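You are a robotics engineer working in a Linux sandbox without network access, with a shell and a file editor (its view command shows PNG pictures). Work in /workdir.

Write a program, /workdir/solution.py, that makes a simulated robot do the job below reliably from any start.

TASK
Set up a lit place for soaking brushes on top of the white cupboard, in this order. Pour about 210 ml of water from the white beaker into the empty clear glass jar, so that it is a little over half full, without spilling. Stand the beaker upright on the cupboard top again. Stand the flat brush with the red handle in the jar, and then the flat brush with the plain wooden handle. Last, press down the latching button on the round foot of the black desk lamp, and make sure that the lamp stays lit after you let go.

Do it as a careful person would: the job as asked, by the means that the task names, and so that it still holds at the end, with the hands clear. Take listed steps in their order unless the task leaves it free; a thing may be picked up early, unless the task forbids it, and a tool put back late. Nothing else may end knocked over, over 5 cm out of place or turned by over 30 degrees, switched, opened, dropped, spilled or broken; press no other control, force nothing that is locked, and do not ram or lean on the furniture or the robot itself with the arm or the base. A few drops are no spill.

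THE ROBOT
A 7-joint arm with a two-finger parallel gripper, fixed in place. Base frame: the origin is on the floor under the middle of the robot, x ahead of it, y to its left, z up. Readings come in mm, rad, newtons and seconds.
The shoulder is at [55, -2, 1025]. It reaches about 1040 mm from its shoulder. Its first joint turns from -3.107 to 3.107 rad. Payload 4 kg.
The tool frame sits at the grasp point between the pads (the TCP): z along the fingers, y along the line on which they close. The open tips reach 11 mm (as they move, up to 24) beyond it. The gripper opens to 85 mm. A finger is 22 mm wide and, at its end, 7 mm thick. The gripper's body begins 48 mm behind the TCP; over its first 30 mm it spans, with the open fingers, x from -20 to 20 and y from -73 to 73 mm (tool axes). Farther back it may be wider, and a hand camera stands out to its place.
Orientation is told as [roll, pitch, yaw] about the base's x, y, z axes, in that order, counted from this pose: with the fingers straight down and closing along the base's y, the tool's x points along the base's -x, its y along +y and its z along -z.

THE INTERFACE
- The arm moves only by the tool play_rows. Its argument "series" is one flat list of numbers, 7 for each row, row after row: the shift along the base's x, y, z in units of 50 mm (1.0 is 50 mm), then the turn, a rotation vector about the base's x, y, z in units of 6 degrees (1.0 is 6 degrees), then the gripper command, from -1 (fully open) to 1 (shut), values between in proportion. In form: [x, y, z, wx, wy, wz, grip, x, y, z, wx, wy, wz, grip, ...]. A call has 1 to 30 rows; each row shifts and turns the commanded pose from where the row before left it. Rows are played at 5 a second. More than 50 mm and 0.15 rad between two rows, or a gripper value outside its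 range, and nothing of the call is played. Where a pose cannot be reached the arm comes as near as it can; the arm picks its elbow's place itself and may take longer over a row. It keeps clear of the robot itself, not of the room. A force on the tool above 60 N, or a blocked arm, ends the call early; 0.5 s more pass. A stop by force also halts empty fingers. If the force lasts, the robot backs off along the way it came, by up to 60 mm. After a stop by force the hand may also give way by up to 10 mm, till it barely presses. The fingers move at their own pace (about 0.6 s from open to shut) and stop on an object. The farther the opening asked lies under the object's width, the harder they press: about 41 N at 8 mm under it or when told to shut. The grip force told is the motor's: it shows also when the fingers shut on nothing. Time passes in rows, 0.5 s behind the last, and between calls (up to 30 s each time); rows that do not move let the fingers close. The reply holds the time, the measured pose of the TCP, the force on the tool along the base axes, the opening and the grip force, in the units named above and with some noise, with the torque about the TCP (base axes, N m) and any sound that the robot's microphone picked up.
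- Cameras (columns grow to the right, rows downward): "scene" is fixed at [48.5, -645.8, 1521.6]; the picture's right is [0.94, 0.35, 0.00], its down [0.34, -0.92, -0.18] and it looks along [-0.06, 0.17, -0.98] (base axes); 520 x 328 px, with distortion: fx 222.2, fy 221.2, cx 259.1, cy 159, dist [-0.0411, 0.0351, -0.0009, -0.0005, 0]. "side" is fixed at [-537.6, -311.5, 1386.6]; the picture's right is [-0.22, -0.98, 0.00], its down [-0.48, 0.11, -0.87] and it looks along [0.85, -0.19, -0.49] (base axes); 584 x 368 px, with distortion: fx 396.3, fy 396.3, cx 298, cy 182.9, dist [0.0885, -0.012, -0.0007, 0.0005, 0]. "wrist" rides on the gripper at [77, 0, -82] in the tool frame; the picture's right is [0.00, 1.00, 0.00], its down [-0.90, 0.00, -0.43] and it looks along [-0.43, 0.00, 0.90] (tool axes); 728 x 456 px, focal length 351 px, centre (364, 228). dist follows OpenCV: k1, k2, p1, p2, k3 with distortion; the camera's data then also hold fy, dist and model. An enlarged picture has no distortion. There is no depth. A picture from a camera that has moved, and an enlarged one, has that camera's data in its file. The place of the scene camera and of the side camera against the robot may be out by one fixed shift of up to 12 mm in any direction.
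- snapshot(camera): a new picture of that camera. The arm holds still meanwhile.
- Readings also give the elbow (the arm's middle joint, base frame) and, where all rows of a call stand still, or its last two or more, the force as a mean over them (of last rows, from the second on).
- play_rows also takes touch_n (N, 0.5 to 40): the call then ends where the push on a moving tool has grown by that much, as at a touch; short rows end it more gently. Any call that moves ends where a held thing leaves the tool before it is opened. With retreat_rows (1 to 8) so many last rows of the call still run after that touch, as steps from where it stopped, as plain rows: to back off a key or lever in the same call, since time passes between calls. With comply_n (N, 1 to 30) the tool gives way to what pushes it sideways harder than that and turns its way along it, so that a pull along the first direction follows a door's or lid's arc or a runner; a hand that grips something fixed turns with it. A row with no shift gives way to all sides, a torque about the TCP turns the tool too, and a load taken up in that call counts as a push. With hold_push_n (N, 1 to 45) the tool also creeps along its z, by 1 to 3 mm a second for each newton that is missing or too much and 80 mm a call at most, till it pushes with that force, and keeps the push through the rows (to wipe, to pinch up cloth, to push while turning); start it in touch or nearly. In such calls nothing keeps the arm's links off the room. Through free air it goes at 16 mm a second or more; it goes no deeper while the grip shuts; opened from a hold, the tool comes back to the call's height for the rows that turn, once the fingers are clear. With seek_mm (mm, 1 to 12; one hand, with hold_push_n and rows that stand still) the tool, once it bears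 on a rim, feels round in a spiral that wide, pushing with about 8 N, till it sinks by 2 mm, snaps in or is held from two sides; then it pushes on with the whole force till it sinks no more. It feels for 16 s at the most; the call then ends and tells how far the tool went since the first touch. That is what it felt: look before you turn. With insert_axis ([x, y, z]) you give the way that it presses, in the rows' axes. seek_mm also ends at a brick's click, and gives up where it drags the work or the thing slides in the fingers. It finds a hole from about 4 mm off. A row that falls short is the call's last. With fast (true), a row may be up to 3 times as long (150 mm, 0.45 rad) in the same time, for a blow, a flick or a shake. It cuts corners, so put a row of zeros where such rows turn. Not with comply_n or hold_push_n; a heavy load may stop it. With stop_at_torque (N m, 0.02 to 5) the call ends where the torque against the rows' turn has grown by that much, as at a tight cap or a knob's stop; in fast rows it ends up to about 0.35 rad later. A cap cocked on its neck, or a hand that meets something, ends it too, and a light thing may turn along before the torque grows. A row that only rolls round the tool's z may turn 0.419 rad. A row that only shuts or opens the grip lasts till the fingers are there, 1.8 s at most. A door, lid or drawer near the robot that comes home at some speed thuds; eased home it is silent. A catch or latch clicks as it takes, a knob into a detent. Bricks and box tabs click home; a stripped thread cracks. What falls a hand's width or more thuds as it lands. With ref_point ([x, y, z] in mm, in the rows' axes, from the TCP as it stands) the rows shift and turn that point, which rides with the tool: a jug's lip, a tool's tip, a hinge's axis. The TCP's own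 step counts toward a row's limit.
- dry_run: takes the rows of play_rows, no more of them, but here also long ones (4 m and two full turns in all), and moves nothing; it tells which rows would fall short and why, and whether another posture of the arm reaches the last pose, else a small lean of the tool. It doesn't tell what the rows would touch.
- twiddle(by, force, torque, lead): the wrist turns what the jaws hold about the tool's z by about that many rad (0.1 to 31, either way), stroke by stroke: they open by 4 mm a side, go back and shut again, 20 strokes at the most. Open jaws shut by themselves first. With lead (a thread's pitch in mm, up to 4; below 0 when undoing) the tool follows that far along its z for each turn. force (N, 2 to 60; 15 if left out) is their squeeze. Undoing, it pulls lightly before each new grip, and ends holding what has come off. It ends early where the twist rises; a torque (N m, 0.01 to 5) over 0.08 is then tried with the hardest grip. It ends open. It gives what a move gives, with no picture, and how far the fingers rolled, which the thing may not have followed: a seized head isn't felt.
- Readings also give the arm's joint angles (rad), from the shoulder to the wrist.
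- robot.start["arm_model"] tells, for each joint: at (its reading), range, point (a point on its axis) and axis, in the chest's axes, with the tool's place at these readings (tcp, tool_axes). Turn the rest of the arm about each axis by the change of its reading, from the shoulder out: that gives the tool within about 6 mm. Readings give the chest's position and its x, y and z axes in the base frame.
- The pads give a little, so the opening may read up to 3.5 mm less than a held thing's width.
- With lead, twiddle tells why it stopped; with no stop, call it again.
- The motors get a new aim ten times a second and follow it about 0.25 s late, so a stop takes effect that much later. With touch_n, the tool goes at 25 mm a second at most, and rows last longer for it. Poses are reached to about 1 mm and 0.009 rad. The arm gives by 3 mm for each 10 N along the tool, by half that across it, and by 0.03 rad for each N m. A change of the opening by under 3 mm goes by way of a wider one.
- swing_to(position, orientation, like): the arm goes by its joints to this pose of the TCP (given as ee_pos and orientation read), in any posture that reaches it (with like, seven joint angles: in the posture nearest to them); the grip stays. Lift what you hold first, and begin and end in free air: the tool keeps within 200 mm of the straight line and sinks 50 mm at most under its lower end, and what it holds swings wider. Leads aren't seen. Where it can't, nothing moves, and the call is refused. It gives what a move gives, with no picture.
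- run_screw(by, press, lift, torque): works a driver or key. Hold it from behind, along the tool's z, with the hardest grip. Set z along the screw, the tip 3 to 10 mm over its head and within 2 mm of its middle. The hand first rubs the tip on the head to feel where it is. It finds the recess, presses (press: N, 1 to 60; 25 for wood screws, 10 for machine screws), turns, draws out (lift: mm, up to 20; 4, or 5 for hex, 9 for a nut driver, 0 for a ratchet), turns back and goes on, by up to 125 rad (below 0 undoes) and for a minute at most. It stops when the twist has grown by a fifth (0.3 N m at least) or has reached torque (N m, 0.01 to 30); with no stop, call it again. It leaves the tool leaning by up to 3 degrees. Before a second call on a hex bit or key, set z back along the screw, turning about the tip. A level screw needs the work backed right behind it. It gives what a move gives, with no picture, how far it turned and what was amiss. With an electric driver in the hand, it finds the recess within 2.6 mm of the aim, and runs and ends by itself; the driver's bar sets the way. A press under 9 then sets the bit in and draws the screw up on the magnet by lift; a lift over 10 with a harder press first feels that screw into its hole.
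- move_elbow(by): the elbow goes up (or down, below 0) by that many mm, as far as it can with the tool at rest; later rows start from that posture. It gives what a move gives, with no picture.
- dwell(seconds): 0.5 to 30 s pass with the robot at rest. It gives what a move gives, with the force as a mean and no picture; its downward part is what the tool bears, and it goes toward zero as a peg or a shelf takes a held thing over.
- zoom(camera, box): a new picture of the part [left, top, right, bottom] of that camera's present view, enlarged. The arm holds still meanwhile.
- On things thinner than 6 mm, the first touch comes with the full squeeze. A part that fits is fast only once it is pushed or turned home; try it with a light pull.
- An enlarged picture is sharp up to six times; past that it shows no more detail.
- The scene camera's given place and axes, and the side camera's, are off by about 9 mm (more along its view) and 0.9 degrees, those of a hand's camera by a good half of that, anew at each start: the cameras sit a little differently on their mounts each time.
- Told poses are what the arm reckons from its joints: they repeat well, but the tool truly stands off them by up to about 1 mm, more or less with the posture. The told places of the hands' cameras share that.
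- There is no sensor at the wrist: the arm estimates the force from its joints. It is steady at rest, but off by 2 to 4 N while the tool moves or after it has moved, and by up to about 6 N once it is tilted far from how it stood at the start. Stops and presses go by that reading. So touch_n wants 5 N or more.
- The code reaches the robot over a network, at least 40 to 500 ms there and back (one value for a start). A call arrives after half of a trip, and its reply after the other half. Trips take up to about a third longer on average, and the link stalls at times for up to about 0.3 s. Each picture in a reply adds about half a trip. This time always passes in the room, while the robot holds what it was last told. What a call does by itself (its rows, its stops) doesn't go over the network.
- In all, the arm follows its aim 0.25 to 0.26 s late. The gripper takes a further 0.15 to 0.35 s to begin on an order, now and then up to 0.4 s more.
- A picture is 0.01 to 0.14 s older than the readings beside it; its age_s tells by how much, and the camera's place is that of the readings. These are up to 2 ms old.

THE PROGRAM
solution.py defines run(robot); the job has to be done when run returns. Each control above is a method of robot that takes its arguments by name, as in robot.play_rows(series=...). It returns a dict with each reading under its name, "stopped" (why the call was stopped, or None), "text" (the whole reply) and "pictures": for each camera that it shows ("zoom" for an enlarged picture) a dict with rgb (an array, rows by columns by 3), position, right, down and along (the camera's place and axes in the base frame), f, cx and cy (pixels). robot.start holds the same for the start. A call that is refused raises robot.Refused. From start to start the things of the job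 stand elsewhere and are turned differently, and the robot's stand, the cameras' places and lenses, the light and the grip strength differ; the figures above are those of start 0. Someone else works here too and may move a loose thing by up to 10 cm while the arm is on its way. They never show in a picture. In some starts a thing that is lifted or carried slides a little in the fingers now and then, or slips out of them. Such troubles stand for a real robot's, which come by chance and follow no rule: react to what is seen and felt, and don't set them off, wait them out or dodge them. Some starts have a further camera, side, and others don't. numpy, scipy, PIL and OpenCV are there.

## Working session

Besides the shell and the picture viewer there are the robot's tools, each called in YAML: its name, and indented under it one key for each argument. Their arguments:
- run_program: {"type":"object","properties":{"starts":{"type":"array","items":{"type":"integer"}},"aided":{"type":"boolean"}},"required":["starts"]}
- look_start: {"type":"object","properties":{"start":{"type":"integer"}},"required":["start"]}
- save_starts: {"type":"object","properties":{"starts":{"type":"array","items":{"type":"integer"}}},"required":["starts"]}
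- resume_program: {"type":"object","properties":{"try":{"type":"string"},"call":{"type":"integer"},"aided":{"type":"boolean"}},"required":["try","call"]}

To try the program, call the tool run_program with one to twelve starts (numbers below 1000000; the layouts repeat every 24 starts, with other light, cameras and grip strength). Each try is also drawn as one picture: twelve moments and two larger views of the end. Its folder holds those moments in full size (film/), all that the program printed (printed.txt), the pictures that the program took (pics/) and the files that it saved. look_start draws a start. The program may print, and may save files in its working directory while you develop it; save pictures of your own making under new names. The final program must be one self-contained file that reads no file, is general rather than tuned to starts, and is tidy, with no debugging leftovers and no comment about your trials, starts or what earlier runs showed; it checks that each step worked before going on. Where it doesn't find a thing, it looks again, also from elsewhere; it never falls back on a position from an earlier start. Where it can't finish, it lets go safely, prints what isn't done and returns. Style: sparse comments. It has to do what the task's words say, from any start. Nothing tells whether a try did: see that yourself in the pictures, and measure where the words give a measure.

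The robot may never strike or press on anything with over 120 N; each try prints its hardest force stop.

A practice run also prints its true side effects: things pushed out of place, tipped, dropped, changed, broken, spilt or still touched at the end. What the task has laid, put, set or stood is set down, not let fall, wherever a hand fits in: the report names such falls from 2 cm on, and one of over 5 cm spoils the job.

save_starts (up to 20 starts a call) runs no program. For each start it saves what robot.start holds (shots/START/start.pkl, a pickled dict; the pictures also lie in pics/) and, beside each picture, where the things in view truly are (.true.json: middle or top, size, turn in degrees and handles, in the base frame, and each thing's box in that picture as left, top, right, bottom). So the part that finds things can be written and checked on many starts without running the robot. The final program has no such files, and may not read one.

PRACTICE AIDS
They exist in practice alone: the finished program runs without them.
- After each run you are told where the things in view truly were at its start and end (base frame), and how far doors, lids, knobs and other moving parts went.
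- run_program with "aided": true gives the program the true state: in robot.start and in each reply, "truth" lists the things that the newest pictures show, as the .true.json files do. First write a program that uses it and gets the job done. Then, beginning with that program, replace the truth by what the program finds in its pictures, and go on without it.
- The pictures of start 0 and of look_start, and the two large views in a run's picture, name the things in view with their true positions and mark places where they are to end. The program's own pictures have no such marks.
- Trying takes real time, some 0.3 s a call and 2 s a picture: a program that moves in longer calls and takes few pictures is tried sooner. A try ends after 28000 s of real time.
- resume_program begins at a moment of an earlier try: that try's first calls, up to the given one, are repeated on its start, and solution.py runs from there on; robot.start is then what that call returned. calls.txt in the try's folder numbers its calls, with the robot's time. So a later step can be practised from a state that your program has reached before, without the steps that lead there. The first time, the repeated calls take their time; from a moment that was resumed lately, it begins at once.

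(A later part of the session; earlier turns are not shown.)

View /workdir/pics/a.png

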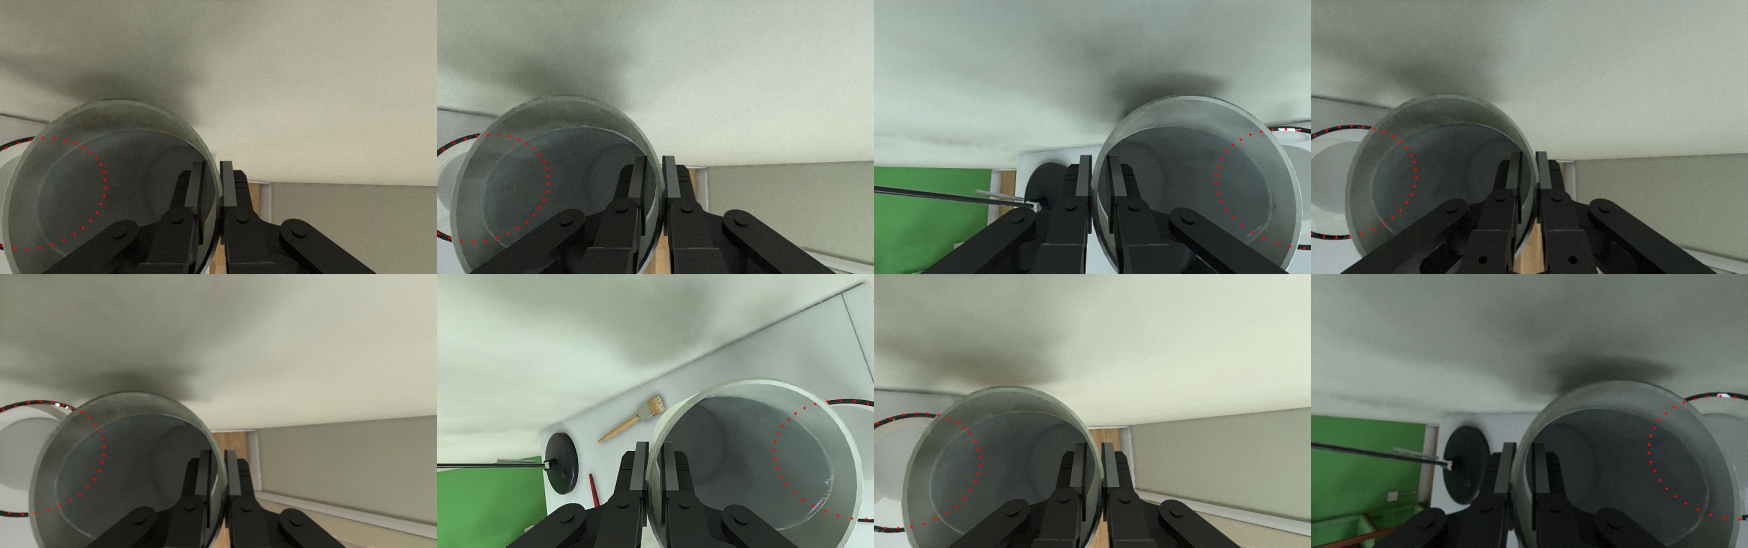

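```bash
cd /workdir/dev; wc -l *.py; cat s1_kin.py s2_arm.py
```

```text
   164 aid.py
    57 base.py
    20 common.py
    20 kin0.py
    18 m1.py
     7 ortho.py
    19 p1.py
    43 p2.py
    31 p3.py
    42 p4.py
    33 p5.py
    22 pourtest.py
    12 pv.py
   187 s1_kin.py
   198 s2_arm.py
   392 s3_see.py
   281 s4_plans.py
    12 show.py
    15 t_brush.py
    17 t_brush2.py
    22 t_brush3.py
    21 t_brush4.py
    19 t_btn.py
    14 t_front.py
    18 t_hand.py
    25 t_held.py
    16 t_held2.py
     8 t_ik.py
    13 t_kin.py
     9 t_mask.py
    26 t_ortho.py
    37 t_plan.py
    21 t_plan2.py
     9 t_ready.py
    23 t_ring.py
    25 t_water.py
     4 var.py
  1900 total
import itertools
from typing import NamedTuple

import cv2
import numpy as np
from scipy import ndimage
from scipy.optimize import least_squares
from scipy.signal import fftconvolve
from scipy.spatial.transform import Rotation

UP = np.array([0.0, 0.0, 1.0])
HAND_DOWN = np.diag([-1.0, 1.0, -1.0])
CAMERA_AT = np.array([77.0, 0.0, -82.0])
CAMERA_TILT = 25.4

# Sizes of the things, in mm.
TOP, TOP_DEPTH = 800.0, 402.0
BEAKER_HEIGHT, BEAKER_OUT, BEAKER_IN, BEAKER_FLOOR, BEAKER_TAPER = 120.0, 47.5, 45.0, 4.0, 0.04
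JAR_HEIGHT, JAR_OUT, JAR_IN, JAR_FLOOR = 95.0, 39.0, 36.5, 5.0
BRUSH_LENGTH, BRUSH_THICKNESS = 200.0, 10.0
FOOT_RADIUS, FOOT_HEIGHT, BUTTON_RADIUS, BUTTON_HEIGHT = 85.0, 20.0, 8.0, 25.0
WANTED_ML = 210.0


class Failed(Exception):
    pass


# ---------------------------------------------------------------- geometry

def unit(v):
    v = np.asarray(v, float)
    return v / np.maximum(np.linalg.norm(v, axis=-1, keepdims=True), 1e-9)


def norm(v):
    return np.linalg.norm(v, axis=-1)


def level(v):
    return np.asarray(v, float) * [1, 1, 0]


def at_height(p, z):
    return np.array([p[0], p[1], z], float)


def heading(degrees):
    a = np.radians(degrees)
    return np.stack([np.cos(a), np.sin(a), 0 * a], -1)


def dot(a, b):
    return (a * b).sum(-1)


def grid(*values):
    return [v.ravel() for v in np.meshgrid(*values, indexing="ij")]


def apply(R, v):
    return (R @ np.asarray(v, float)[..., None])[..., 0]


def turn(vector):
    vector = np.asarray(vector, float)
    return Rotation.from_rotvec(vector.reshape(-1, 3)).as_matrix().reshape(vector.shape + (3,))


def turn_about(axis, degrees):
    return turn(np.radians(degrees)[..., None] * np.asarray(axis, float))


def turn_between(R0, R1):
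    R = R1 @ np.swapaxes(R0, -1, -2)
    return Rotation.from_matrix(R.reshape(-1, 3, 3)).as_rotvec().reshape(R.shape[:-1])


def frame(z, x):
    z = unit(z)
    x = unit(x - z * dot(x, z)[..., None])
    x, z = np.broadcast_arrays(x, z)
    return np.stack([x, np.cross(z, x), z], -1)


def tipped(axis, towards, degrees):
    a = np.radians(degrees)[..., None]
    return np.cos(a) * axis + np.sin(a) * towards


def segment_distance(points, a, b):
    t = np.clip((points - a) @ (b - a) / max((b - a) @ (b - a), 1e-9), 0, 1)
    return norm(points - a - t[..., None] * (b - a))


def cylinder_distance(points, centre, radius, top):
    out = norm(points[..., :2] - centre[:2]) - radius
    over = points[..., 2] - top
    return np.hypot(np.maximum(out, 0), np.maximum(over, 0)) + np.minimum(np.maximum(out, over), 0)


def between(a, b, n):
    """n poses on the straight way from pose a (left out) to pose b; works on batches too."""
    w = turn_between(a[1], b[1])
    return [(a[0] + (b[0] - a[0]) * k / n, turn(w * k / n) @ a[1]) for k in range(1, n + 1)]


def steps(a, b, mm, rad):
    return max(1, int(np.ceil(max(np.max(norm(b[0] - a[0])) / mm, np.max(norm(turn_between(a[1], b[1]))) / rad))))


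def subdivide(poses, mm, rad):
    return [pose for a, b in zip(poses, poses[1:]) for pose in between(a, b, steps(a, b, mm, rad))]


def shifted(pose, by):
    return pose[0] + by, pose[1]


def picked(poses, index):
    return [(p[index], R[index]) for p, R in poses]


class Kinematics:
    """The arm's model; every method works on a batch of postures."""

    def __init__(self, start):
        model = start["arm_model"]
        chest, origin = np.array(start["chest axes"]).T, np.array(start["chest position"])
        self.zero = np.array(model["at"])
        self.low, self.high = np.array(model["range"]).T
        self.points = np.array(model["point"]) @ chest.T + origin
        self.axes = unit(np.array(model["axis"]) @ chest.T)
        self.tcp = chest @ model["tcp"] + origin
        self.tool = Rotation.from_matrix(chest @ np.array(model["tool_axes"]).T).as_matrix()
        self.skew = np.array([np.cross(np.eye(3), a) for a in self.axes])
        self.shoulder = self.points[1]
        self.upper, self.fore = norm(self.points[[3, 5]] - self.points[[1, 3]])
        self.hand = norm(self.tcp - self.points[5])

    def forward(self, q):
        d = (q - self.zero)[..., None, None]
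        turns = np.eye(3) + np.sin(d) * self.skew + (1 - np.cos(d)) * (self.skew @ self.skew)
        R, t = np.broadcast_to(np.eye(3), (len(q), 3, 3)), np.zeros((len(q), 3))
        joints, axes = [], []
        for i in range(7):
            joints.append(R @ self.points[i] + t)
            axes.append(R @ self.axes[i])
            R = R @ turns[:, i]
            t = joints[-1] - R @ self.points[i]
        return R @ self.tcp + t, R @ self.tool, np.stack(joints, 1), np.stack(axes, 1)

    def towards(self, q, p, R, rounds, free=1.0):
        """Least-motion steps to a pose, as the robot's own controller takes them."""
        for k in range(rounds + 1):
            now_p, now_R, joints, axes = self.forward(q)
            error = np.concatenate([(p - now_p) / 1000, turn_between(now_R, R)], 1)
            if k == rounds:
                return q, np.maximum(norm(error[:, :3]) * 1000, norm(error[:, 3:]) * 200)
            Jt = np.concatenate([np.cross(axes, now_p[:, None] - joints) / 1000, axes], 2) * np.reshape(free, (-1, 1))
            dq = (Jt @ np.linalg.solve(Jt.swapaxes(1, 2) @ Jt + 2e-5 * np.eye(6), error[..., None]))[..., 0]
            q = q + dq * np.minimum(1, 0.4 / np.maximum(np.abs(dq).max(1, keepdims=True), 1e-9))

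    def postures(self, p, R, swivel, flip):
        """Joint angles for poses, with the third joint at swivel and the wrist flipped or not."""
        wrist = p - R[:, :, 2] * self.hand
        d = wrist - self.shoulder
        reach = np.clip(norm(d), 150, self.upper + self.fore - 5)
        bend = np.arccos((reach ** 2 - self.upper ** 2 - self.fore ** 2) / (2 * self.upper * self.fore))
        along, across = self.upper + self.fore * np.cos(bend), self.fore * np.sin(bend)
        ahead, aside = across * np.cos(swivel), across * np.sin(swivel)
        rise = np.clip(d[:, 2] * reach / norm(d) / np.hypot(along, ahead), -1, 1)
        pitch = np.arccos(rise) - np.arctan2(ahead, along)
        yaw = np.arctan2(d[:, 1], d[:, 0]) + np.arctan2(aside, along * np.sin(pitch) + ahead * np.cos(pitch))
        q = np.stack([yaw, pitch, swivel + 0 * yaw, bend, 0 * yaw, 0 * yaw, 0 * yaw], 1)
        _, straight, _, axes = self.forward(q)
        basis = np.stack([np.cross(axes[:, 5], axes[:, 4]), axes[:, 5], axes[:, 4]], 2)
        M = basis.swapaxes(1, 2) @ R @ straight.swapaxes(1, 2) @ basis
        sign = np.where(flip, -1.0, 1.0)
        q[:, 4] = np.arctan2(sign * M[:, 1, 2], sign * M[:, 0, 2])
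        q[:, 5] = sign * np.arccos(np.clip(M[:, 2, 2], -1, 1))
        q[:, 6] = np.arctan2(sign * M[:, 2, 1], -sign * M[:, 2, 0]) * np.sign((axes[:, 4] * axes[:, 6]).sum(1))
        q, miss = self.towards(q, p, R, 6, np.arange(7) != 2)
        return (q + np.pi) % (2 * np.pi) - np.pi, miss

    def slack(self, q):
        return np.minimum(q - self.low, self.high - q).min(-1)


# ---------------------------------------------------------------- the room and the arm

def finger_reach(opening):
    return 24.3 - 57.2 * (1 - np.sqrt(1 - ((opening / 2 - 5) / 57.2) ** 2))


def finger_balls(opening):
    tip = finger_reach(opening)
    return np.array([(x, side * (opening / 2 + 3.5), tip - z, 5) for side in (-1, 1) for x in (-6, 6) for z in (5, 17, 30)])


def hand_balls(opening):
    """Balls (x, y, z, radius in tool axes) that cover the hand but for its pads."""
    half, tip = opening / 2, finger_reach(opening)
    links = [(half + 12, tip - 47), (0.6 * half + 30, -48), (0.15 * half + 50, -72)]
    return np.array([(0, side * y, z, 15) for side in (-1, 1) for y, z in links] + [
        (0, 0, -70, 24), (0, 0, -108, 40), (0, 0, -140, 41), (0, 0, -175, 41), (0, 0, -210, 41), (0, 0, -258, 58),
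        (0, 0, -310, 72), (82, 0, -96, 26), (55, 0, -110, 12), (55, -26, -147, 24), (55, 26, -147, 24),
        (55, 0, -147, 24), (-45, 0, -108, 25)])


def whole_hand(opening):
    return np.vstack([hand_balls(opening), finger_balls(opening)])


class Room:
    """What is known to stand where. The cupboard's front is a point on its door gap and the way out to the robot."""

    def __init__(self, front, out, cameras):
        self.cameras = cameras
        self.places = {}
        self.standing = []
        self.set_front(front, out)

    def set_front(self, front, out):
        self.front, self.out = at_height(front, TOP), unit(level(out))
        self.along = np.cross(self.out, UP)

    def from_wall(self, points):
        return (points - self.front) @ self.out + TOP_DEPTH

    def distance(self, points, skip=()):
        found = [self.from_wall(points)] + [norm(points - camera) - 45 for camera in self.cameras]
        if "top" not in skip:
            found.append(points[..., 2] - TOP)
        for name, radius, height in (("beaker", BEAKER_OUT, BEAKER_HEIGHT), ("jar", JAR_OUT, JAR_HEIGHT),
                                     ("foot", FOOT_RADIUS, BUTTON_HEIGHT)):
            if name in self.places and name not in skip:
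                found.append(cylinder_distance(points, self.places[name], radius, TOP + height))
        if "foot" in self.places:
            base, knee, head, shade = (self.places["foot"] + self.out * out + UP * up
                                       for out, up in ((0, 25), (-78, 275), (200, 420), (212, 368)))
            found += [segment_distance(points, base, knee) - 20, segment_distance(points, knee, head) - 16,
                      norm(points - shade) - 105]
        if "standing" not in skip:
            found += [segment_distance(points, a, b) - 7 for a, b in self.standing]
        return np.min(found, 0)

    def gap(self, poses, balls, skip=()):
        """The least free space round the balls over a list of poses (or of batches of poses)."""
        return np.min([(self.distance(p[..., None, :] + balls[:, :3] @ np.swapaxes(R, -1, -2), skip) - balls[:, 3]).min(-1)
                       for p, R in poses], 0)

    def link_gap(self, joints):
        elbow, wrist = joints[:, 3, None], joints[:, 5, None]
        return self.distance(elbow + (wrist - elbow) * np.linspace(0, 1, 6)[:, None]).min(-1) - 65


class Arm:
    def __init__(self, robot):
        self.robot, self.kinematics, self.room = robot, Kinematics(robot.start), None
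        self.grip = -1.0
        self.read(robot.start)
        self.pose = self.measured

    def read(self, reply):
        self.q = np.array(reply["joint angles"], float)
        self.measured = np.array(reply["ee_pos"], float), Rotation.from_euler("xyz", reply["orientation"]).as_matrix() @ HAND_DOWN
        self.opening, self.text = reply["opening"], reply["text"]

    def settle(self, reply, pose):
        self.read(reply)
        arrived = not reply["stopped"] and steps(self.measured, pose, 7, 0.07) == 1
        self.pose = pose if arrived else self.measured
        return arrived

    def play(self, poses, **options):
        """One row for each pose. False if the arm stopped short."""
        for first in range(0, len(poses), 30):
            part, series = poses[first:first + 30], []
            for (p0, R0), (p1, R1) in zip([self.pose] + part, part):
                series += [*(p1 - p0) / 50, *np.degrees(turn_between(R0, R1)) / 6, self.grip]
            if not self.settle(self.robot.play_rows(series=[float(v) for v in series], **options), part[-1]):
                return False
        return True

    def follow(self, poses, mm=25, rad=0.1, **options):
        return self.play(subdivide([self.pose] + poses, mm, rad), **options)

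    def move(self, poses, mm=25, rad=0.1, **options):
        if not self.follow(poses, mm, rad, **options):
            raise Failed("the arm was stopped on its way")

    def open_to(self, opening):
        self.grip = float(np.clip(1 - opening / 42.5, -1, 1))
        self.play([self.pose])

    def wait(self, seconds):
        self.read(self.robot.dwell(seconds=seconds))

    def ease(self, q, keys):
        """Plays the key poses through on the model; the worse the arm stands on the way, the lower the mark."""
        mark, travel = np.full(len(q), 0.0), 0.0
        for pose in [keys[0]] + subdivide(keys, 60, 0.22):
            before = q
            q, miss = self.kinematics.towards(q, *pose, 3)
            slack, gap = self.kinematics.slack(q), self.room.link_gap(self.kinematics.forward(q)[2])
            cost = (80 * np.maximum(0.4 - slack, 0) + 60 * np.maximum(0.45 - q[:, 3], 0) + 0.5 * np.maximum(35 - gap, 0)
                    + 30 * np.maximum(0.35 - np.abs(q[:, 5]), 0) + 30 * np.maximum(-0.5 - q[:, 1], 0)
                    + 40 * np.maximum(np.abs(q - before).max(1) - 0.4, 0))
            mark = np.minimum(mark, np.where((miss > 2) | (slack < 0.08) | (gap < 8), -np.inf, -cost))
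            travel = travel + norm(q - before)
        return mark - 0.8 * travel

    def choose(self, keys, merit, from_here=False):
        """The best of a batch of motions that the arm can follow: its index, first posture and mark, or None."""
        order = [i for i in np.argsort(-merit, kind="stable") if np.isfinite(merit[i])]
        size, best = 160 if from_here else 70, (-np.inf, None)
        for first in range(0, min(len(order), 8 * size), size):
            index = np.array(order[first:first + size])
            if best[0] > merit[index[0]] - 8:
                break
            if from_here:
                q, mark = np.tile(self.q, (len(index), 1)), merit[index]
                way = [tuple(np.repeat(v[None], len(index), 0) for v in self.pose)] + picked(keys, index)
            else:
                index, swivel, flip = grid(index, (0.0, -0.5, 0.5), (False, True))
                q, miss = self.kinematics.postures(*picked(keys, index)[0], swivel, flip)
                good = (miss < 1) & (self.kinematics.slack(q) > 0.08)
                if not good.any():
                    continue
                index, q = index[good], q[good]
                mark, way = merit[index] - 4 * np.abs(q[:, 2]) - 1.5 * norm(q - self.q), picked(keys, index)
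            mark = mark + self.ease(q, way)
            if mark.max() > best[0]:
                best = mark.max(), (index[mark.argmax()], q[mark.argmax()], mark.max())
        return best[1]

    def swing(self, q):
        p, R = (v[0] for v in self.kinematics.forward(q[None])[:2])
        orientation = Rotation.from_matrix(R @ HAND_DOWN).as_euler("xyz")
        return self.settle(self.robot.swing_to(position=p.tolist(), orientation=orientation.tolist(), like=q.tolist()), (p, R))

    def route_gaps(self, route, balls):
        q = np.vstack([np.linspace(a, b, 24) for a, b in zip(route, route[1:])])
        p, R, joints, _ = self.kinematics.forward(q)
        ahead = norm(level(p - self.kinematics.shoulder)) - 200
        return np.min([self.room.gap([(p, R)], balls), self.room.link_gap(joints), ahead], 0)

    def legs(self, a, b):
        """Splits a joint move till each part keeps close to a straight line, so that the robot takes it as planned."""
        p = self.kinematics.forward(np.linspace(a, b, 12))[0]
        if segment_distance(p, p[0], p[-1]).max() < 90 and p[:, 2].min() > min(p[0, 2], p[-1, 2]) - 20:
            return [b]
        return self.legs(a, (a + b) / 2) + self.legs((a + b) / 2, b)

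    def travel(self, goal, balls):
        """Goes by the joints to a posture, by way of raised ones where the direct way is not clear."""
        def raised(q, by, fold):
            return np.clip(q + [0, -by, 0, fold, 0, 0, 0], self.kinematics.low + 0.1, self.kinematics.high - 0.1)

        lifts = [(0.2, 0), (0.25, 0.25), (0.45, 0), (0.5, 0.35), (0.7, 0.1), (0.2, -0.3), (0.8, 0.5), (0, 0.3)]
        vias = [[]] + [[raised((self.q + goal) / 2, *lift)] for lift in lifts]
        vias += [[raised(self.q, *a), raised(goal, *b)] for a, b in itertools.product(lifts, lifts)]
        best = (-np.inf, None)
        for via in vias:
            route = [self.q] + via + [goal]
            gaps = self.route_gaps(route, balls)
            ramp = 5.0 * np.arange(len(gaps))
            wanted = np.minimum(np.minimum(gaps[0] - 3 + 0.3 * ramp, gaps[-1] - 3 + 0.3 * ramp[::-1]), 40)
            mark = min((gaps - wanted).min(), 0) - 2 * sum(norm(b - a) for a, b in zip(route, route[1:]))
            if gaps.min() > min(gaps[0] - 4, gaps[-1] - 4, 12) and mark > best[0]:
                best = mark, route
                if (gaps >= wanted).all():
                    break
        if best[1] is None:
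            raise Failed("no clear way for the arm")
        for a, b in zip(best[1], best[1][1:]):
            for q in self.legs(a, b):
                try:
                    arrived = self.swing(q)
                except self.robot.Refused:
                    p, R = self.kinematics.forward(np.linspace(self.q, q, 9)[1:])[:2]
                    arrived = self.follow(list(zip(p, R)), 35, 0.12)
                if not arrived:
                    raise Failed("the arm was stopped on its way")
```

```bash
cd /workdir/dev; cat s3_see.py
```

```text
# ---------------------------------------------------------------- seeing

def ramp(values, low, high):
    return np.clip((values - low) / (high - low), 0, 1)


def seen_mean(values, weights=1.0, least=0.0):
    """The mean along the last axis, where hidden values (nan) count as nought only if over 1 - least are hidden."""
    weights = np.broadcast_to(weights, values.shape)
    seen = np.where(np.isnan(values), 0, weights).sum(-1)
    return np.nansum(values * weights, -1) / np.maximum(seen, least * weights.sum(-1) + 1e-9)


def finger_outlines(opening):
    half, tip = opening / 2, finger_reach(opening)
    pad = [(half, tip - 1), (half + 10, tip - 1), (half + 17, tip - 40), (half, tip - 40)]
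    link = [(half, tip - 42), (half + 18, tip - 42), (0.5 * half + 48, -54), (0.3 * half + 55, -70), (8, -70)]
    return [np.array([(x, side * y, z) for x in (-depth, depth) for y, z in outline])
            for outline, depth in ((pad, 11), (link, 18)) for side in (-1, 1)]


class View:
    """A picture and its camera. mount holds the camera's shift and turn from its told place, and may be refined later."""

    def __init__(self, picture, mount=np.zeros(6), tool=None, opening=None):
        self.picture, self.mount, self.f = picture, mount, picture["f"]
        self.told = np.array(picture["position"]), np.stack([picture[k] for k in ("right", "down", "along")], 1)
        rgb = cv2.GaussianBlur(picture["rgb"].astype(np.float32), (0, 0), 0.6) + 4
        light, hues = np.log(rgb.mean(2)), np.log(rgb[..., :2] / rgb[..., 1:])
        pale = (light > np.median(light)) & (np.abs(hues).max(2) < 0.2)
        if pale.mean() > 0.01:
            hues -= np.median(hues[pale], 0)
        self.light = light - np.percentile(light, 85)
        self.red, self.yellow = hues[..., 0], hues[..., 1]
        self.grey = 1 - ramp(np.abs(hues).sum(2), 0.22, 0.4)
        self.colours = {"red": ramp(self.red - self.yellow, 0.15, 0.8),
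                        "wood": ramp(self.yellow, 0.07, 0.36) * ramp(self.red, -0.05, 0.1) * ramp(self.red - self.yellow, 0.5, 0.25)}
        if opening is not None:
            self.hide(finger_outlines(opening), tool)

    def hide(self, solids, pose):
        """Blanks what lies behind convex solids, given by their corners in the axes of a pose."""
        hidden = np.zeros(self.light.shape, np.uint8)
        for corners in solids:
            cv2.fillConvexPoly(hidden, cv2.convexHull(self.pixels(pose[0] + corners @ pose[1].T).astype(np.int32)), 1)
        for layer in (self.light, self.red, self.grey, *self.colours.values()):
            layer[cv2.dilate(hidden, np.ones((7, 7))) > 0] = np.nan

    def pose(self, mount=None):
        mount = self.mount if mount is None else mount
        return self.told[0] + self.told[1] @ mount[:3], self.told[1] @ turn(mount[3:])

    def pixel_size(self, point):
        return norm(point - self.told[0]) / self.f

    def pixels(self, points):
        position, axes = self.pose()
        local = (points - position) @ axes
        x, y = (local[..., k] / np.maximum(local[..., 2], 1.0) for k in (0, 1))
        if "dist" in self.picture:
            (k1, k2, p1, p2, k3), r = self.picture["dist"], x * x + y * y
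            gain = np.where(r < 2.2, 1 + k1 * r + k2 * r ** 2 + k3 * r ** 3, 9)
            x, y = x * gain + 2 * p1 * x * y + p2 * (r + 2 * x * x), y * gain + p1 * (r + 2 * y * y) + 2 * p2 * x * y
        return np.stack([self.picture["cx"] + self.f * x, self.picture["cy"] + self.picture.get("fy", self.f) * y], -1)

    def on_plane(self, pixels, point, normal=UP, mount=None):
        position, axes = self.pose(mount)
        rays = np.c_[(pixels - [self.picture["cx"], self.picture["cy"]]) / self.f, np.ones(len(pixels))] @ axes.T
        return position + rays * ((point - position) @ normal / (rays @ normal))[:, None]

    def sample(self, layers, points):
        rows, columns = np.moveaxis(self.pixels(points)[..., ::-1], -1, 0) - 0.5
        return [ndimage.map_coordinates(layer, [rows, columns], order=1, cval=np.nan) for layer in layers]


def find_front(views, shoulder):
    """The gap between the top and the doors: a thin dark line in white, with the robot and the floor on its outer side."""
    points = []
    for view in views:
        light = np.nan_to_num(view.light, nan=-3)
        around = ndimage.grey_closing(light, 5)
        line = (around - light > 0.07) & (around > -0.55) & (ndimage.minimum_filter(np.nan_to_num(view.grey), 3) > 0.5)
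        pixels = np.argwhere(line)[:, ::-1] + 0.5
        found = view.on_plane(pixels, UP * TOP)
        points.append(found[(norm(found - view.told[0]) < 900) & ((found - view.told[0]) @ view.told[1][:, 2] > 0)])
    points, lines = np.vstack(points), []
    for out in heading(np.arange(0, 360, 0.5)):
        votes = ndimage.uniform_filter1d(np.histogram((shoulder - points) @ out, np.arange(100, 600, 2))[0] * 1.0, 2)
        lines.append((votes.max(), 100 + 2 * votes.argmax(), out))
    best = (0.0, None)
    for _, offset, out in sorted(lines, key=lambda line: -line[0])[:60]:
        middle = at_height(shoulder, TOP) - out * offset
        for width in (4, 2.5, 2):
            near = points[np.abs((points - middle) @ out) < width]
            if len(near) < 30:
                break
            middle = near.mean(0)
            way = np.linalg.svd(near - middle, full_matrices=False)[2][0]
            out = np.cross(UP, way) * np.sign(np.cross(UP, way) @ out)
        else:
            along = np.unique(np.round((near - middle) @ way / 10)) * 10
            spots = middle + way * along[:, None, None] + out * np.array([-25, -60, -200, 130, 200])[:, None]
            white = np.concatenate([grey * ramp(light, -0.9, -0.6) for grey, light in
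                                    (view.sample((view.grey, view.light), spots) for view in views)])
            inner, outer = seen_mean(white[:, :3].ravel()), seen_mean(1 - white[:, 3:].ravel())
            mark = 10 * len(along) * ramp(inner, 0.4, 0.8) * ramp(outer, 0.3, 0.7)
            if mark > max(best[0], 130):
                best = mark, (middle, out)
    return best[1]


class Ring(NamedTuple):
    """A round feature: a dark "band", a "step" from dark inside to white outside, or an "edge" of either sense."""
    kind: str
    radius: float
    height: float
    spread: float
    contrast: float
    darkest: float = -9.0

    def widened(self, pixel_size):
        return self._replace(spread=max(self.spread, pixel_size * (2.0 if self.kind == "band" else 1.0)))

    def strength(self, at):
        """at(r) gives the lightness and the greyness r mm outside the feature."""
        (inner, _), (outer, grey) = at(-self.spread), at(self.spread)
        if self.kind == "band":
            return (np.minimum(inner, outer) - at(0)[0]) / self.contrast
        if self.kind == "edge":
            return np.abs(outer - inner) / self.contrast
        return (outer - inner) * grey * (at(-4 * self.spread)[0] > self.darkest) / self.contrast

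    def strength_along(self, view, centre, ways, radius):
        return self.strength(lambda by: view.sample((view.light, view.grey), centre + ways * (radius + by)))


RINGS = {"jar": Ring("band", 37.4, JAR_HEIGHT, 2.6, 0.45), "foot": Ring("step", FOOT_RADIUS - 1, 12, 5.0, 0.9),
         "beaker": Ring("step", BEAKER_IN, BEAKER_HEIGHT, 1.1, 0.12, darkest=-1.35)}
HELD_RIM = Ring("step", BEAKER_IN, BEAKER_HEIGHT, 0.6, 0.035)


def search_ring(view, ring, middle, axes, spans):
    """The best place and radius for a ring within a level rectangle, and the share of the ring that shows there."""
    middle = at_height(middle, TOP + ring.height)
    ring = ring.widened(max(1.15 * (view.told[0][2] - middle[2]), 120) / view.f)
    cell, radii = ring.spread / (1.25 if ring.spread < 2 else 2.5), ring.radius * np.linspace(0.95, 1.05, 5)
    pad = int(radii[-1] / cell) + 2
    a, b = (np.arange(-int(span / cell) - pad, int(span / cell) + pad + 1) * cell for span in spans)
    layers = view.sample((view.light, view.grey), middle + a[:, None, None] * axes[0] + b[None, :, None] * axes[1])
    total, count = np.zeros((2, len(radii), len(a) - 2 * pad, len(b) - 2 * pad), np.float32)
    for way in heading(np.arange(0, 360, 7.5))[:, :2] / cell:
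        strength = ring.strength(lambda by: [np.roll(layer, -np.round(way * by).astype(int), (0, 1)) for layer in layers])
        seen, strength = np.isfinite(strength), np.nan_to_num(np.clip(strength, -0.3, 1))
        for k, (i, j) in enumerate(np.round(pad + way * radii[:, None]).astype(int)):
            window = np.s_[i:i + total.shape[1], j:j + total.shape[2]]
            total[k] += strength[window]
            count[k] += seen[window]
    share = total / np.maximum(count, 32)
    k, i, j = np.unravel_index(share.argmax(), share.shape)
    return middle + a[i + pad] * axes[0] + b[j + pad] * axes[1], radii[k], share.max()


def ring_edges(view, ring, centre, ways, reach):
    """The pixels at which the ring's edge shows within reach of where it is expected, one for each way out at most."""
    ring, radii = ring.widened(0.9 * view.pixel_size(centre)), ring.radius + np.linspace(-reach, reach, 41)
    strength = np.nan_to_num(ring.strength_along(view, centre, ways[:, None], radii[:, None]))
    peak, where = strength.max(1, keepdims=True), strength.argmax(1)[:, None]
    weight = np.maximum(strength - 0.6 * peak, 0) * (np.abs(radii - radii[where]) < 1.5 * ring.spread)
    good = (peak[:, 0] > 0.5) & (np.abs(where[:, 0] - 20) < 19)
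    return view.pixels(centre + ways[good] * (weight[good] @ radii / weight[good].sum(1))[:, None])


def circle_through(points):
    flat = points[:, :2] - points[0, :2]
    x, y, c = np.linalg.lstsq(np.c_[2 * flat, np.ones(len(flat))], (flat ** 2).sum(1), rcond=None)[0]
    return points[0] + [x, y, 0], np.sqrt(c + x * x + y * y)


def trace_ring(view, ring, centre, radius):
    """The edge pixels of a level ring that has been found roughly, or None."""
    size = view.pixel_size(centre)
    for reach in (2.2, 1.6):
        pixels = ring_edges(view, ring._replace(radius=radius), centre, heading(np.arange(0, 360, 4)), max(reach * size, reach, ring.spread))
        for width in (2.5, 1.5, 0.9):
            if len(pixels) < 36:
                return None
            points = view.on_plane(pixels, centre)
            centre, radius = circle_through(points)
            pixels = pixels[np.abs(norm(points - centre) - radius) < width * max(size, 0.6, ring.spread / 4)]
    return pixels if len(pixels) >= 36 and abs(radius / ring.radius - 1) < 0.08 else None


def ring_place(view, ring, pixels, mount=None):
    centre, radius = circle_through(view.on_plane(pixels, UP * (TOP + ring.height), mount=mount))
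    return at_height(centre, TOP), radius - ring.radius


def fit_mount(series):
    """The camera's offset with which the sightings (view, ring, pixels) of each series agree best."""
    def errors(x):
        found = [x[:3] / 4.5, x[3:6] / 0.008, x[6:] / 0.3]
        for sightings, oversize in zip(series, x[6:]):
            places, radii = (np.array(v) for v in zip(*(ring_place(*sighting, x[:6]) for sighting in sightings)))
            doubt = np.array([view.pixel_size(places[0]) * (90 / len(pixels)) ** 2 for view, _, pixels in sightings])
            weight = 1 / np.hypot(0.5, 0.4 * doubt)
            found += [((places - weight ** 2 @ places / (weight ** 2).sum()) * weight[:, None])[:, :2].ravel(),
                      (radii - oversize) / np.hypot(0.1, 0.2 * doubt)]
        return np.concatenate(found)

    return least_squares(errors, np.zeros(6 + len(series)), loss="soft_l1", f_scale=2.0, x_scale="jac").x[:6]


def beaker_radius(height):
    return BEAKER_IN - BEAKER_TAPER * (BEAKER_HEIGHT - height)


def water_level(view, name, place):
    """The height of the water's bluish edge on the inner wall, as seen through the mouth, or None."""
    rim = RINGS[name].height
    heights = np.arange(8, rim - 2, 0.25)
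    radii = (beaker_radius(heights) if name == "beaker" else np.full(len(heights), JAR_IN)) - 0.4
    wall = place + UP * heights[:, None, None] + heading(np.arange(0, 360, 4)) * radii[:, None, None]
    camera = view.pose()[0]
    mouth = wall + (camera - wall) * ((TOP + rim - wall[..., 2]) / (camera[2] - wall[..., 2]))[..., None]
    red = np.where(norm(level(mouth - place)) < radii[-1] - 2, view.sample([view.red], wall)[0], np.nan)
    step = red[16:] - red[:-16]
    rise = seen_mean(np.clip(step, -0.02, 0.06), least=0.2) + 0.1 * seen_mean(np.clip(step, -0.15, 0.15), least=0.2)
    best = rise.argmax()
    near = slice(max(best - 16, 0), best + 17)
    weight = np.maximum(rise[near] - 0.6 * rise[best], 0)
    return weight @ heights[8:-8][near] / weight.sum() if rise[best] > 0.018 else None


def beaker_in_hand(view, tool, held):
    """The pose in the tool's axes at which the held beaker's rim shows near the expected one, or None."""
    rim, axes = carried(tool, held)
    pinch, ways = rim - axes @ [46, 0, 8], heading(np.arange(-140, 141, 4))

    def posed(x):
        R = turn_about(axes[:, 0], x[..., 3])
        return pinch + x[..., :3] @ axes.T + R @ (rim - pinch), R @ axes

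    def errors(x):
        centre, R = posed(x)
        return np.r_[(norm(view.on_plane(pixels, centre, R[:, 2]) - centre) - HELD_RIM.radius) / 0.3, x / doubt]

    doubt = np.array([1.0, 2.5, 2.5, 4.0])
    x = np.stack(grid((-1, 0, 1), np.arange(-6, 7), np.arange(-12, 4), np.arange(-18, 19, 1.5)), 1)
    centres, R = posed(x)
    inner, outer = (np.clip(ring.strength_along(view, centres[:, None], ways[::2] @ R.swapaxes(1, 2), ring.radius), -0.3, 1)
                    for ring in (HELD_RIM, Ring("edge", BEAKER_OUT + 0.5, BEAKER_HEIGHT, 1.0, 0.06)))
    x = x[np.argmax(seen_mean(inner + outer, least=0.5) - 0.1 * np.log1p(((x / doubt) ** 2).sum(1)))]
    for _ in range(2):
        centre, R = posed(x)
        pixels = ring_edges(view, HELD_RIM, centre, ways @ R.T, 1.1)
        fit = least_squares(errors, x, loss="soft_l1")
        x = fit.x
    return relative(tool, posed(x)) if (np.abs(fit.fun[:-4]) < 1).sum() >= 20 else None


def climb(score, x, steps, rounds=5):
    """The best point near x, by ever finer grids; score takes a batch of points."""
    tries = np.stack(grid(*[(-1, -0.5, 0, 0.5, 1) if len(x) < 4 else (-1, 0, 1)] * len(x)), 1) * steps
    for k in range(rounds):
        marks = score(x + tries * 0.6 ** k)
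        x = x + tries[marks.argmax()] * 0.6 ** k
    return x, marks.max()


def brush_contrasts(view, name, tips, axes, lowest=68):
    """For a batch of brushes, how the colour drops across the handle's sides, end and neck, and the bristles' root."""
    z = np.r_[BRUSH_LENGTH, 60, 29, np.linspace(lowest, 194, 14)]
    radius = np.interp(z, (60, 125, BRUSH_LENGTH), (4.9, 5.9, 3.3))[:, None]
    middle, axes = tips[:, None] + axes[:, None] * z[:, None], axes[:, None]
    ray = unit(middle - view.pose()[0])
    side = unit(np.cross(axes, ray))
    ahead, near, edge = np.cross(ray, side), np.cross(axes, side) * radius, side * radius

    def drop(colour, points, ways):
        gaps = ways[:, :, None] * np.array([0.8, 1.8, 3.2])[:, None]
        inside, outside = view.sample([view.colours[colour]], points[:, :, None] + np.stack([-gaps, gaps]))[0]
        return (inside - outside).reshape(len(tips), -1)

    def across(colour, k, sense, rise, half):
        return drop(colour, (middle + rise * near)[:, k, None] + side[:, k, None] * [[-half], [half]], sense * ahead[:, k, None])

    sides = np.hstack([drop(name, (middle + sense * edge)[:, 3:], sense * side[:, 3:]) for sense in (-1, 1)])
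    return (sides, across(name, 0, 1, np.sign(dot(axes, ray))[..., None], 0.8), across(name, 1, -1, 1.05, 1.0),
            across("wood", 2, 1, 1.05, 5.0))


def weighed(parts, weights, hidden=0.25):
    return sum(weight * np.nan_to_num(part, nan=hidden).mean(1) for part, weight in zip(parts, weights))


def lying_brush(middle, way):
    return middle + way * BRUSH_LENGTH / 2 + UP * BRUSH_THICKNESS / 2, frame(-way, UP)


def lying_contrasts(view, name, x):
    tips, R = lying_brush(np.c_[x[:, :2], np.full(len(x), TOP)], heading(x[:, 2]))
    return brush_contrasts(view, name, tips, R[..., 2])


def fit_lying(view, name, middle, way, shifts):
    """The best pose of a lying brush along a line, its mark, and how well its sides, end, neck and root show."""
    def score(x):
        return weighed(lying_contrasts(view, name, x), (0.46, 0.18, 0.18, 0.18))

    x = np.c_[(middle + way * shifts[:, None])[:, :2], np.full(len(shifts), np.degrees(np.arctan2(way[1], way[0])))]
    x, mark = climb(score, x[score(x).argmax()], [2.0, 2.0, 1.5])
    shown = [seen_mean(part[0], least=0.4) for part in lying_contrasts(view, name, x[None])]
    return lying_brush(at_height(x, TOP), heading(x[2])), mark, shown


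def search_brush(view, name, middle, axes, spans):
    """The best pose for a lying brush within a level rectangle, its mark, and whether the way it points is plain."""
    a, b = (np.arange(-span, span, 1.5) for span in spans)
    spots = at_height(middle, TOP + BRUSH_THICKNESS / 2) + a[:, None, None] * axes[0] + b[None, :, None] * axes[1]
    coloured = view.sample([view.colours[name]], spots)[0] > 0.45
    parts, count = ndimage.label(coloured & ~ndimage.maximum_filter(ndimage.minimum_filter(coloured, 14), 20))
    best = None, 0.0, False
    for k in np.argsort(-np.bincount(parts.ravel(), minlength=count + 1)[1:])[:8]:
        points = spots[parts == k + 1]
        centre = points.mean(0)
        way = np.linalg.svd(points - centre, full_matrices=False)[2][0]
        if len(points) < 50 or np.ptp((points - centre) @ way) < 30:
            continue
        fits = [fit_lying(view, name, centre, sense * way, np.arange(-40, 100, 2.0)) for sense in (-1, 1)]
        (_, other, _), (pose, mark, (sides, end, neck, root)) = sorted(fits, key=lambda fit: fit[1])
        if mark > max(best[1], 0.33) and sides > 0.35:
            best = pose, mark, min(neck, max(root, end)) > 0.35 and mark > other + 0.04
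    return best


def brush_in_hand(view, tool, name, held):
    """The held brush's pose in the tool's axes; it may have slid along the pads and turned between them."""
    tip, axes = carried(tool, held)
    pinch = tip + axes[:, 2] * (axes[:, 2] @ (tool[0] + tool[1][:, 2] * 17 - tip))

    def posed(x):
        R = turn_about(tool[1][:, 1], x[:, 1]) @ axes
        return pinch + R[..., 2] * (x[:, :1] - norm(pinch - tip)) + tool[1][:, 1] * x[:, 2:], R

    def score(x):
        tips, R = posed(x)
        return weighed(brush_contrasts(view, name, tips, R[..., 2]), (0.35, 0.25, 0.25, 0.15), 0) - 0.02 * np.log1p(((x / [3, 3, 1]) ** 2).sum(1))

    x = np.stack(grid(np.arange(-30, 31, 2.0), np.arange(-40, 41, 1.0), [0]), 1)
    x, mark = climb(score, x[score(x).argmax()], [1.5, 1.0, 1.0])
    return relative(tool, [v[0] for v in posed(x[None])]), mark


def search_standing(views, name, jar):
    """The ends of the brush that stands in the jar, and its mark."""
    def line(x):
        tips = jar + np.c_[x[:, :2], np.full(len(x), JAR_FLOOR)]
        return tips, unit(jar + np.c_[x[:, 2:], np.full(len(x), JAR_HEIGHT)] - tips)

    def score(x):
        outside = np.maximum(np.maximum(norm(x[:, :2]), norm(x[:, 2:])) - (JAR_IN - 2), 0)
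        return np.mean([weighed(brush_contrasts(view, name, *line(x), 115)[:2], (0.75, 0.25), 0.15) for view in views], 0) - 0.03 * outside

    disc = np.stack(grid(*[np.arange(-32, 33, 4.0)] * 2), 1)
    disc = disc[norm(disc) < JAR_IN - 2]
    x = np.hstack([disc[index] for index in grid(np.flatnonzero((disc % 8 == 0).all(1)), np.arange(len(disc)))])
    tips, axes = line(x)
    points, rough = tips[:, None] + axes[:, None] * np.r_[np.linspace(115, 192, 8), 215, 230][:, None], 0
    for view in views:
        colour = np.nan_to_num(view.colours[name])
        thin = colour - ndimage.grey_opening(colour, int(24 / view.pixel_size(jar + UP * 150)))
        rough = rough + np.nan_to_num(view.sample([ndimage.gaussian_filter(thin, 5)], points)[0]) @ np.r_[np.ones(8), -1, -1]
    x, mark = max((climb(score, x[k], [4, 4, 2.5, 2.5], 7) for k in np.argsort(-rough)[:12]), key=lambda found: found[1])
    tips, axes = line(x[None])
    return (tips[0], tips[0] + axes[0] * BRUSH_LENGTH), mark


def search_button(view, foot):
    """The top of the button, as the roundest small outline on the lamp's foot, and how far it outdoes the next best."""
    steps = np.arange(-84, 84.1, 0.4)
    offsets = np.stack(np.meshgrid(steps, steps, [BUTTON_HEIGHT], indexing="ij"), -1)[:, :, 0]
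    flat = view.sample([view.light], foot + offsets)[0]
    slope = np.dot(np.stack(np.gradient(ndimage.gaussian_filter(flat, 1.0)), -1), [1, 1j])
    grain = 2.5 * np.nanmedian(np.abs(slope))
    reach = np.dot(offsets[180:241, 180:241, :2], [1, 1j])
    ring = np.exp(-((np.abs(reach) - BUTTON_RADIUS) / 0.7) ** 2 - 2j * np.angle(reach))
    roundness = fftconvolve(np.nan_to_num(slope ** 2 / (np.abs(slope) ** 2 + grain ** 2)), ring, "same").real / np.abs(ring).sum()
    roundness[np.abs(norm(level(offsets)) - 52) > 22] = 0
    best = offsets[np.unravel_index(roundness.argmax(), roundness.shape)]
    return foot + best, roundness.max() - roundness[norm(offsets - best) > 2.5 * BUTTON_RADIUS].max()
```

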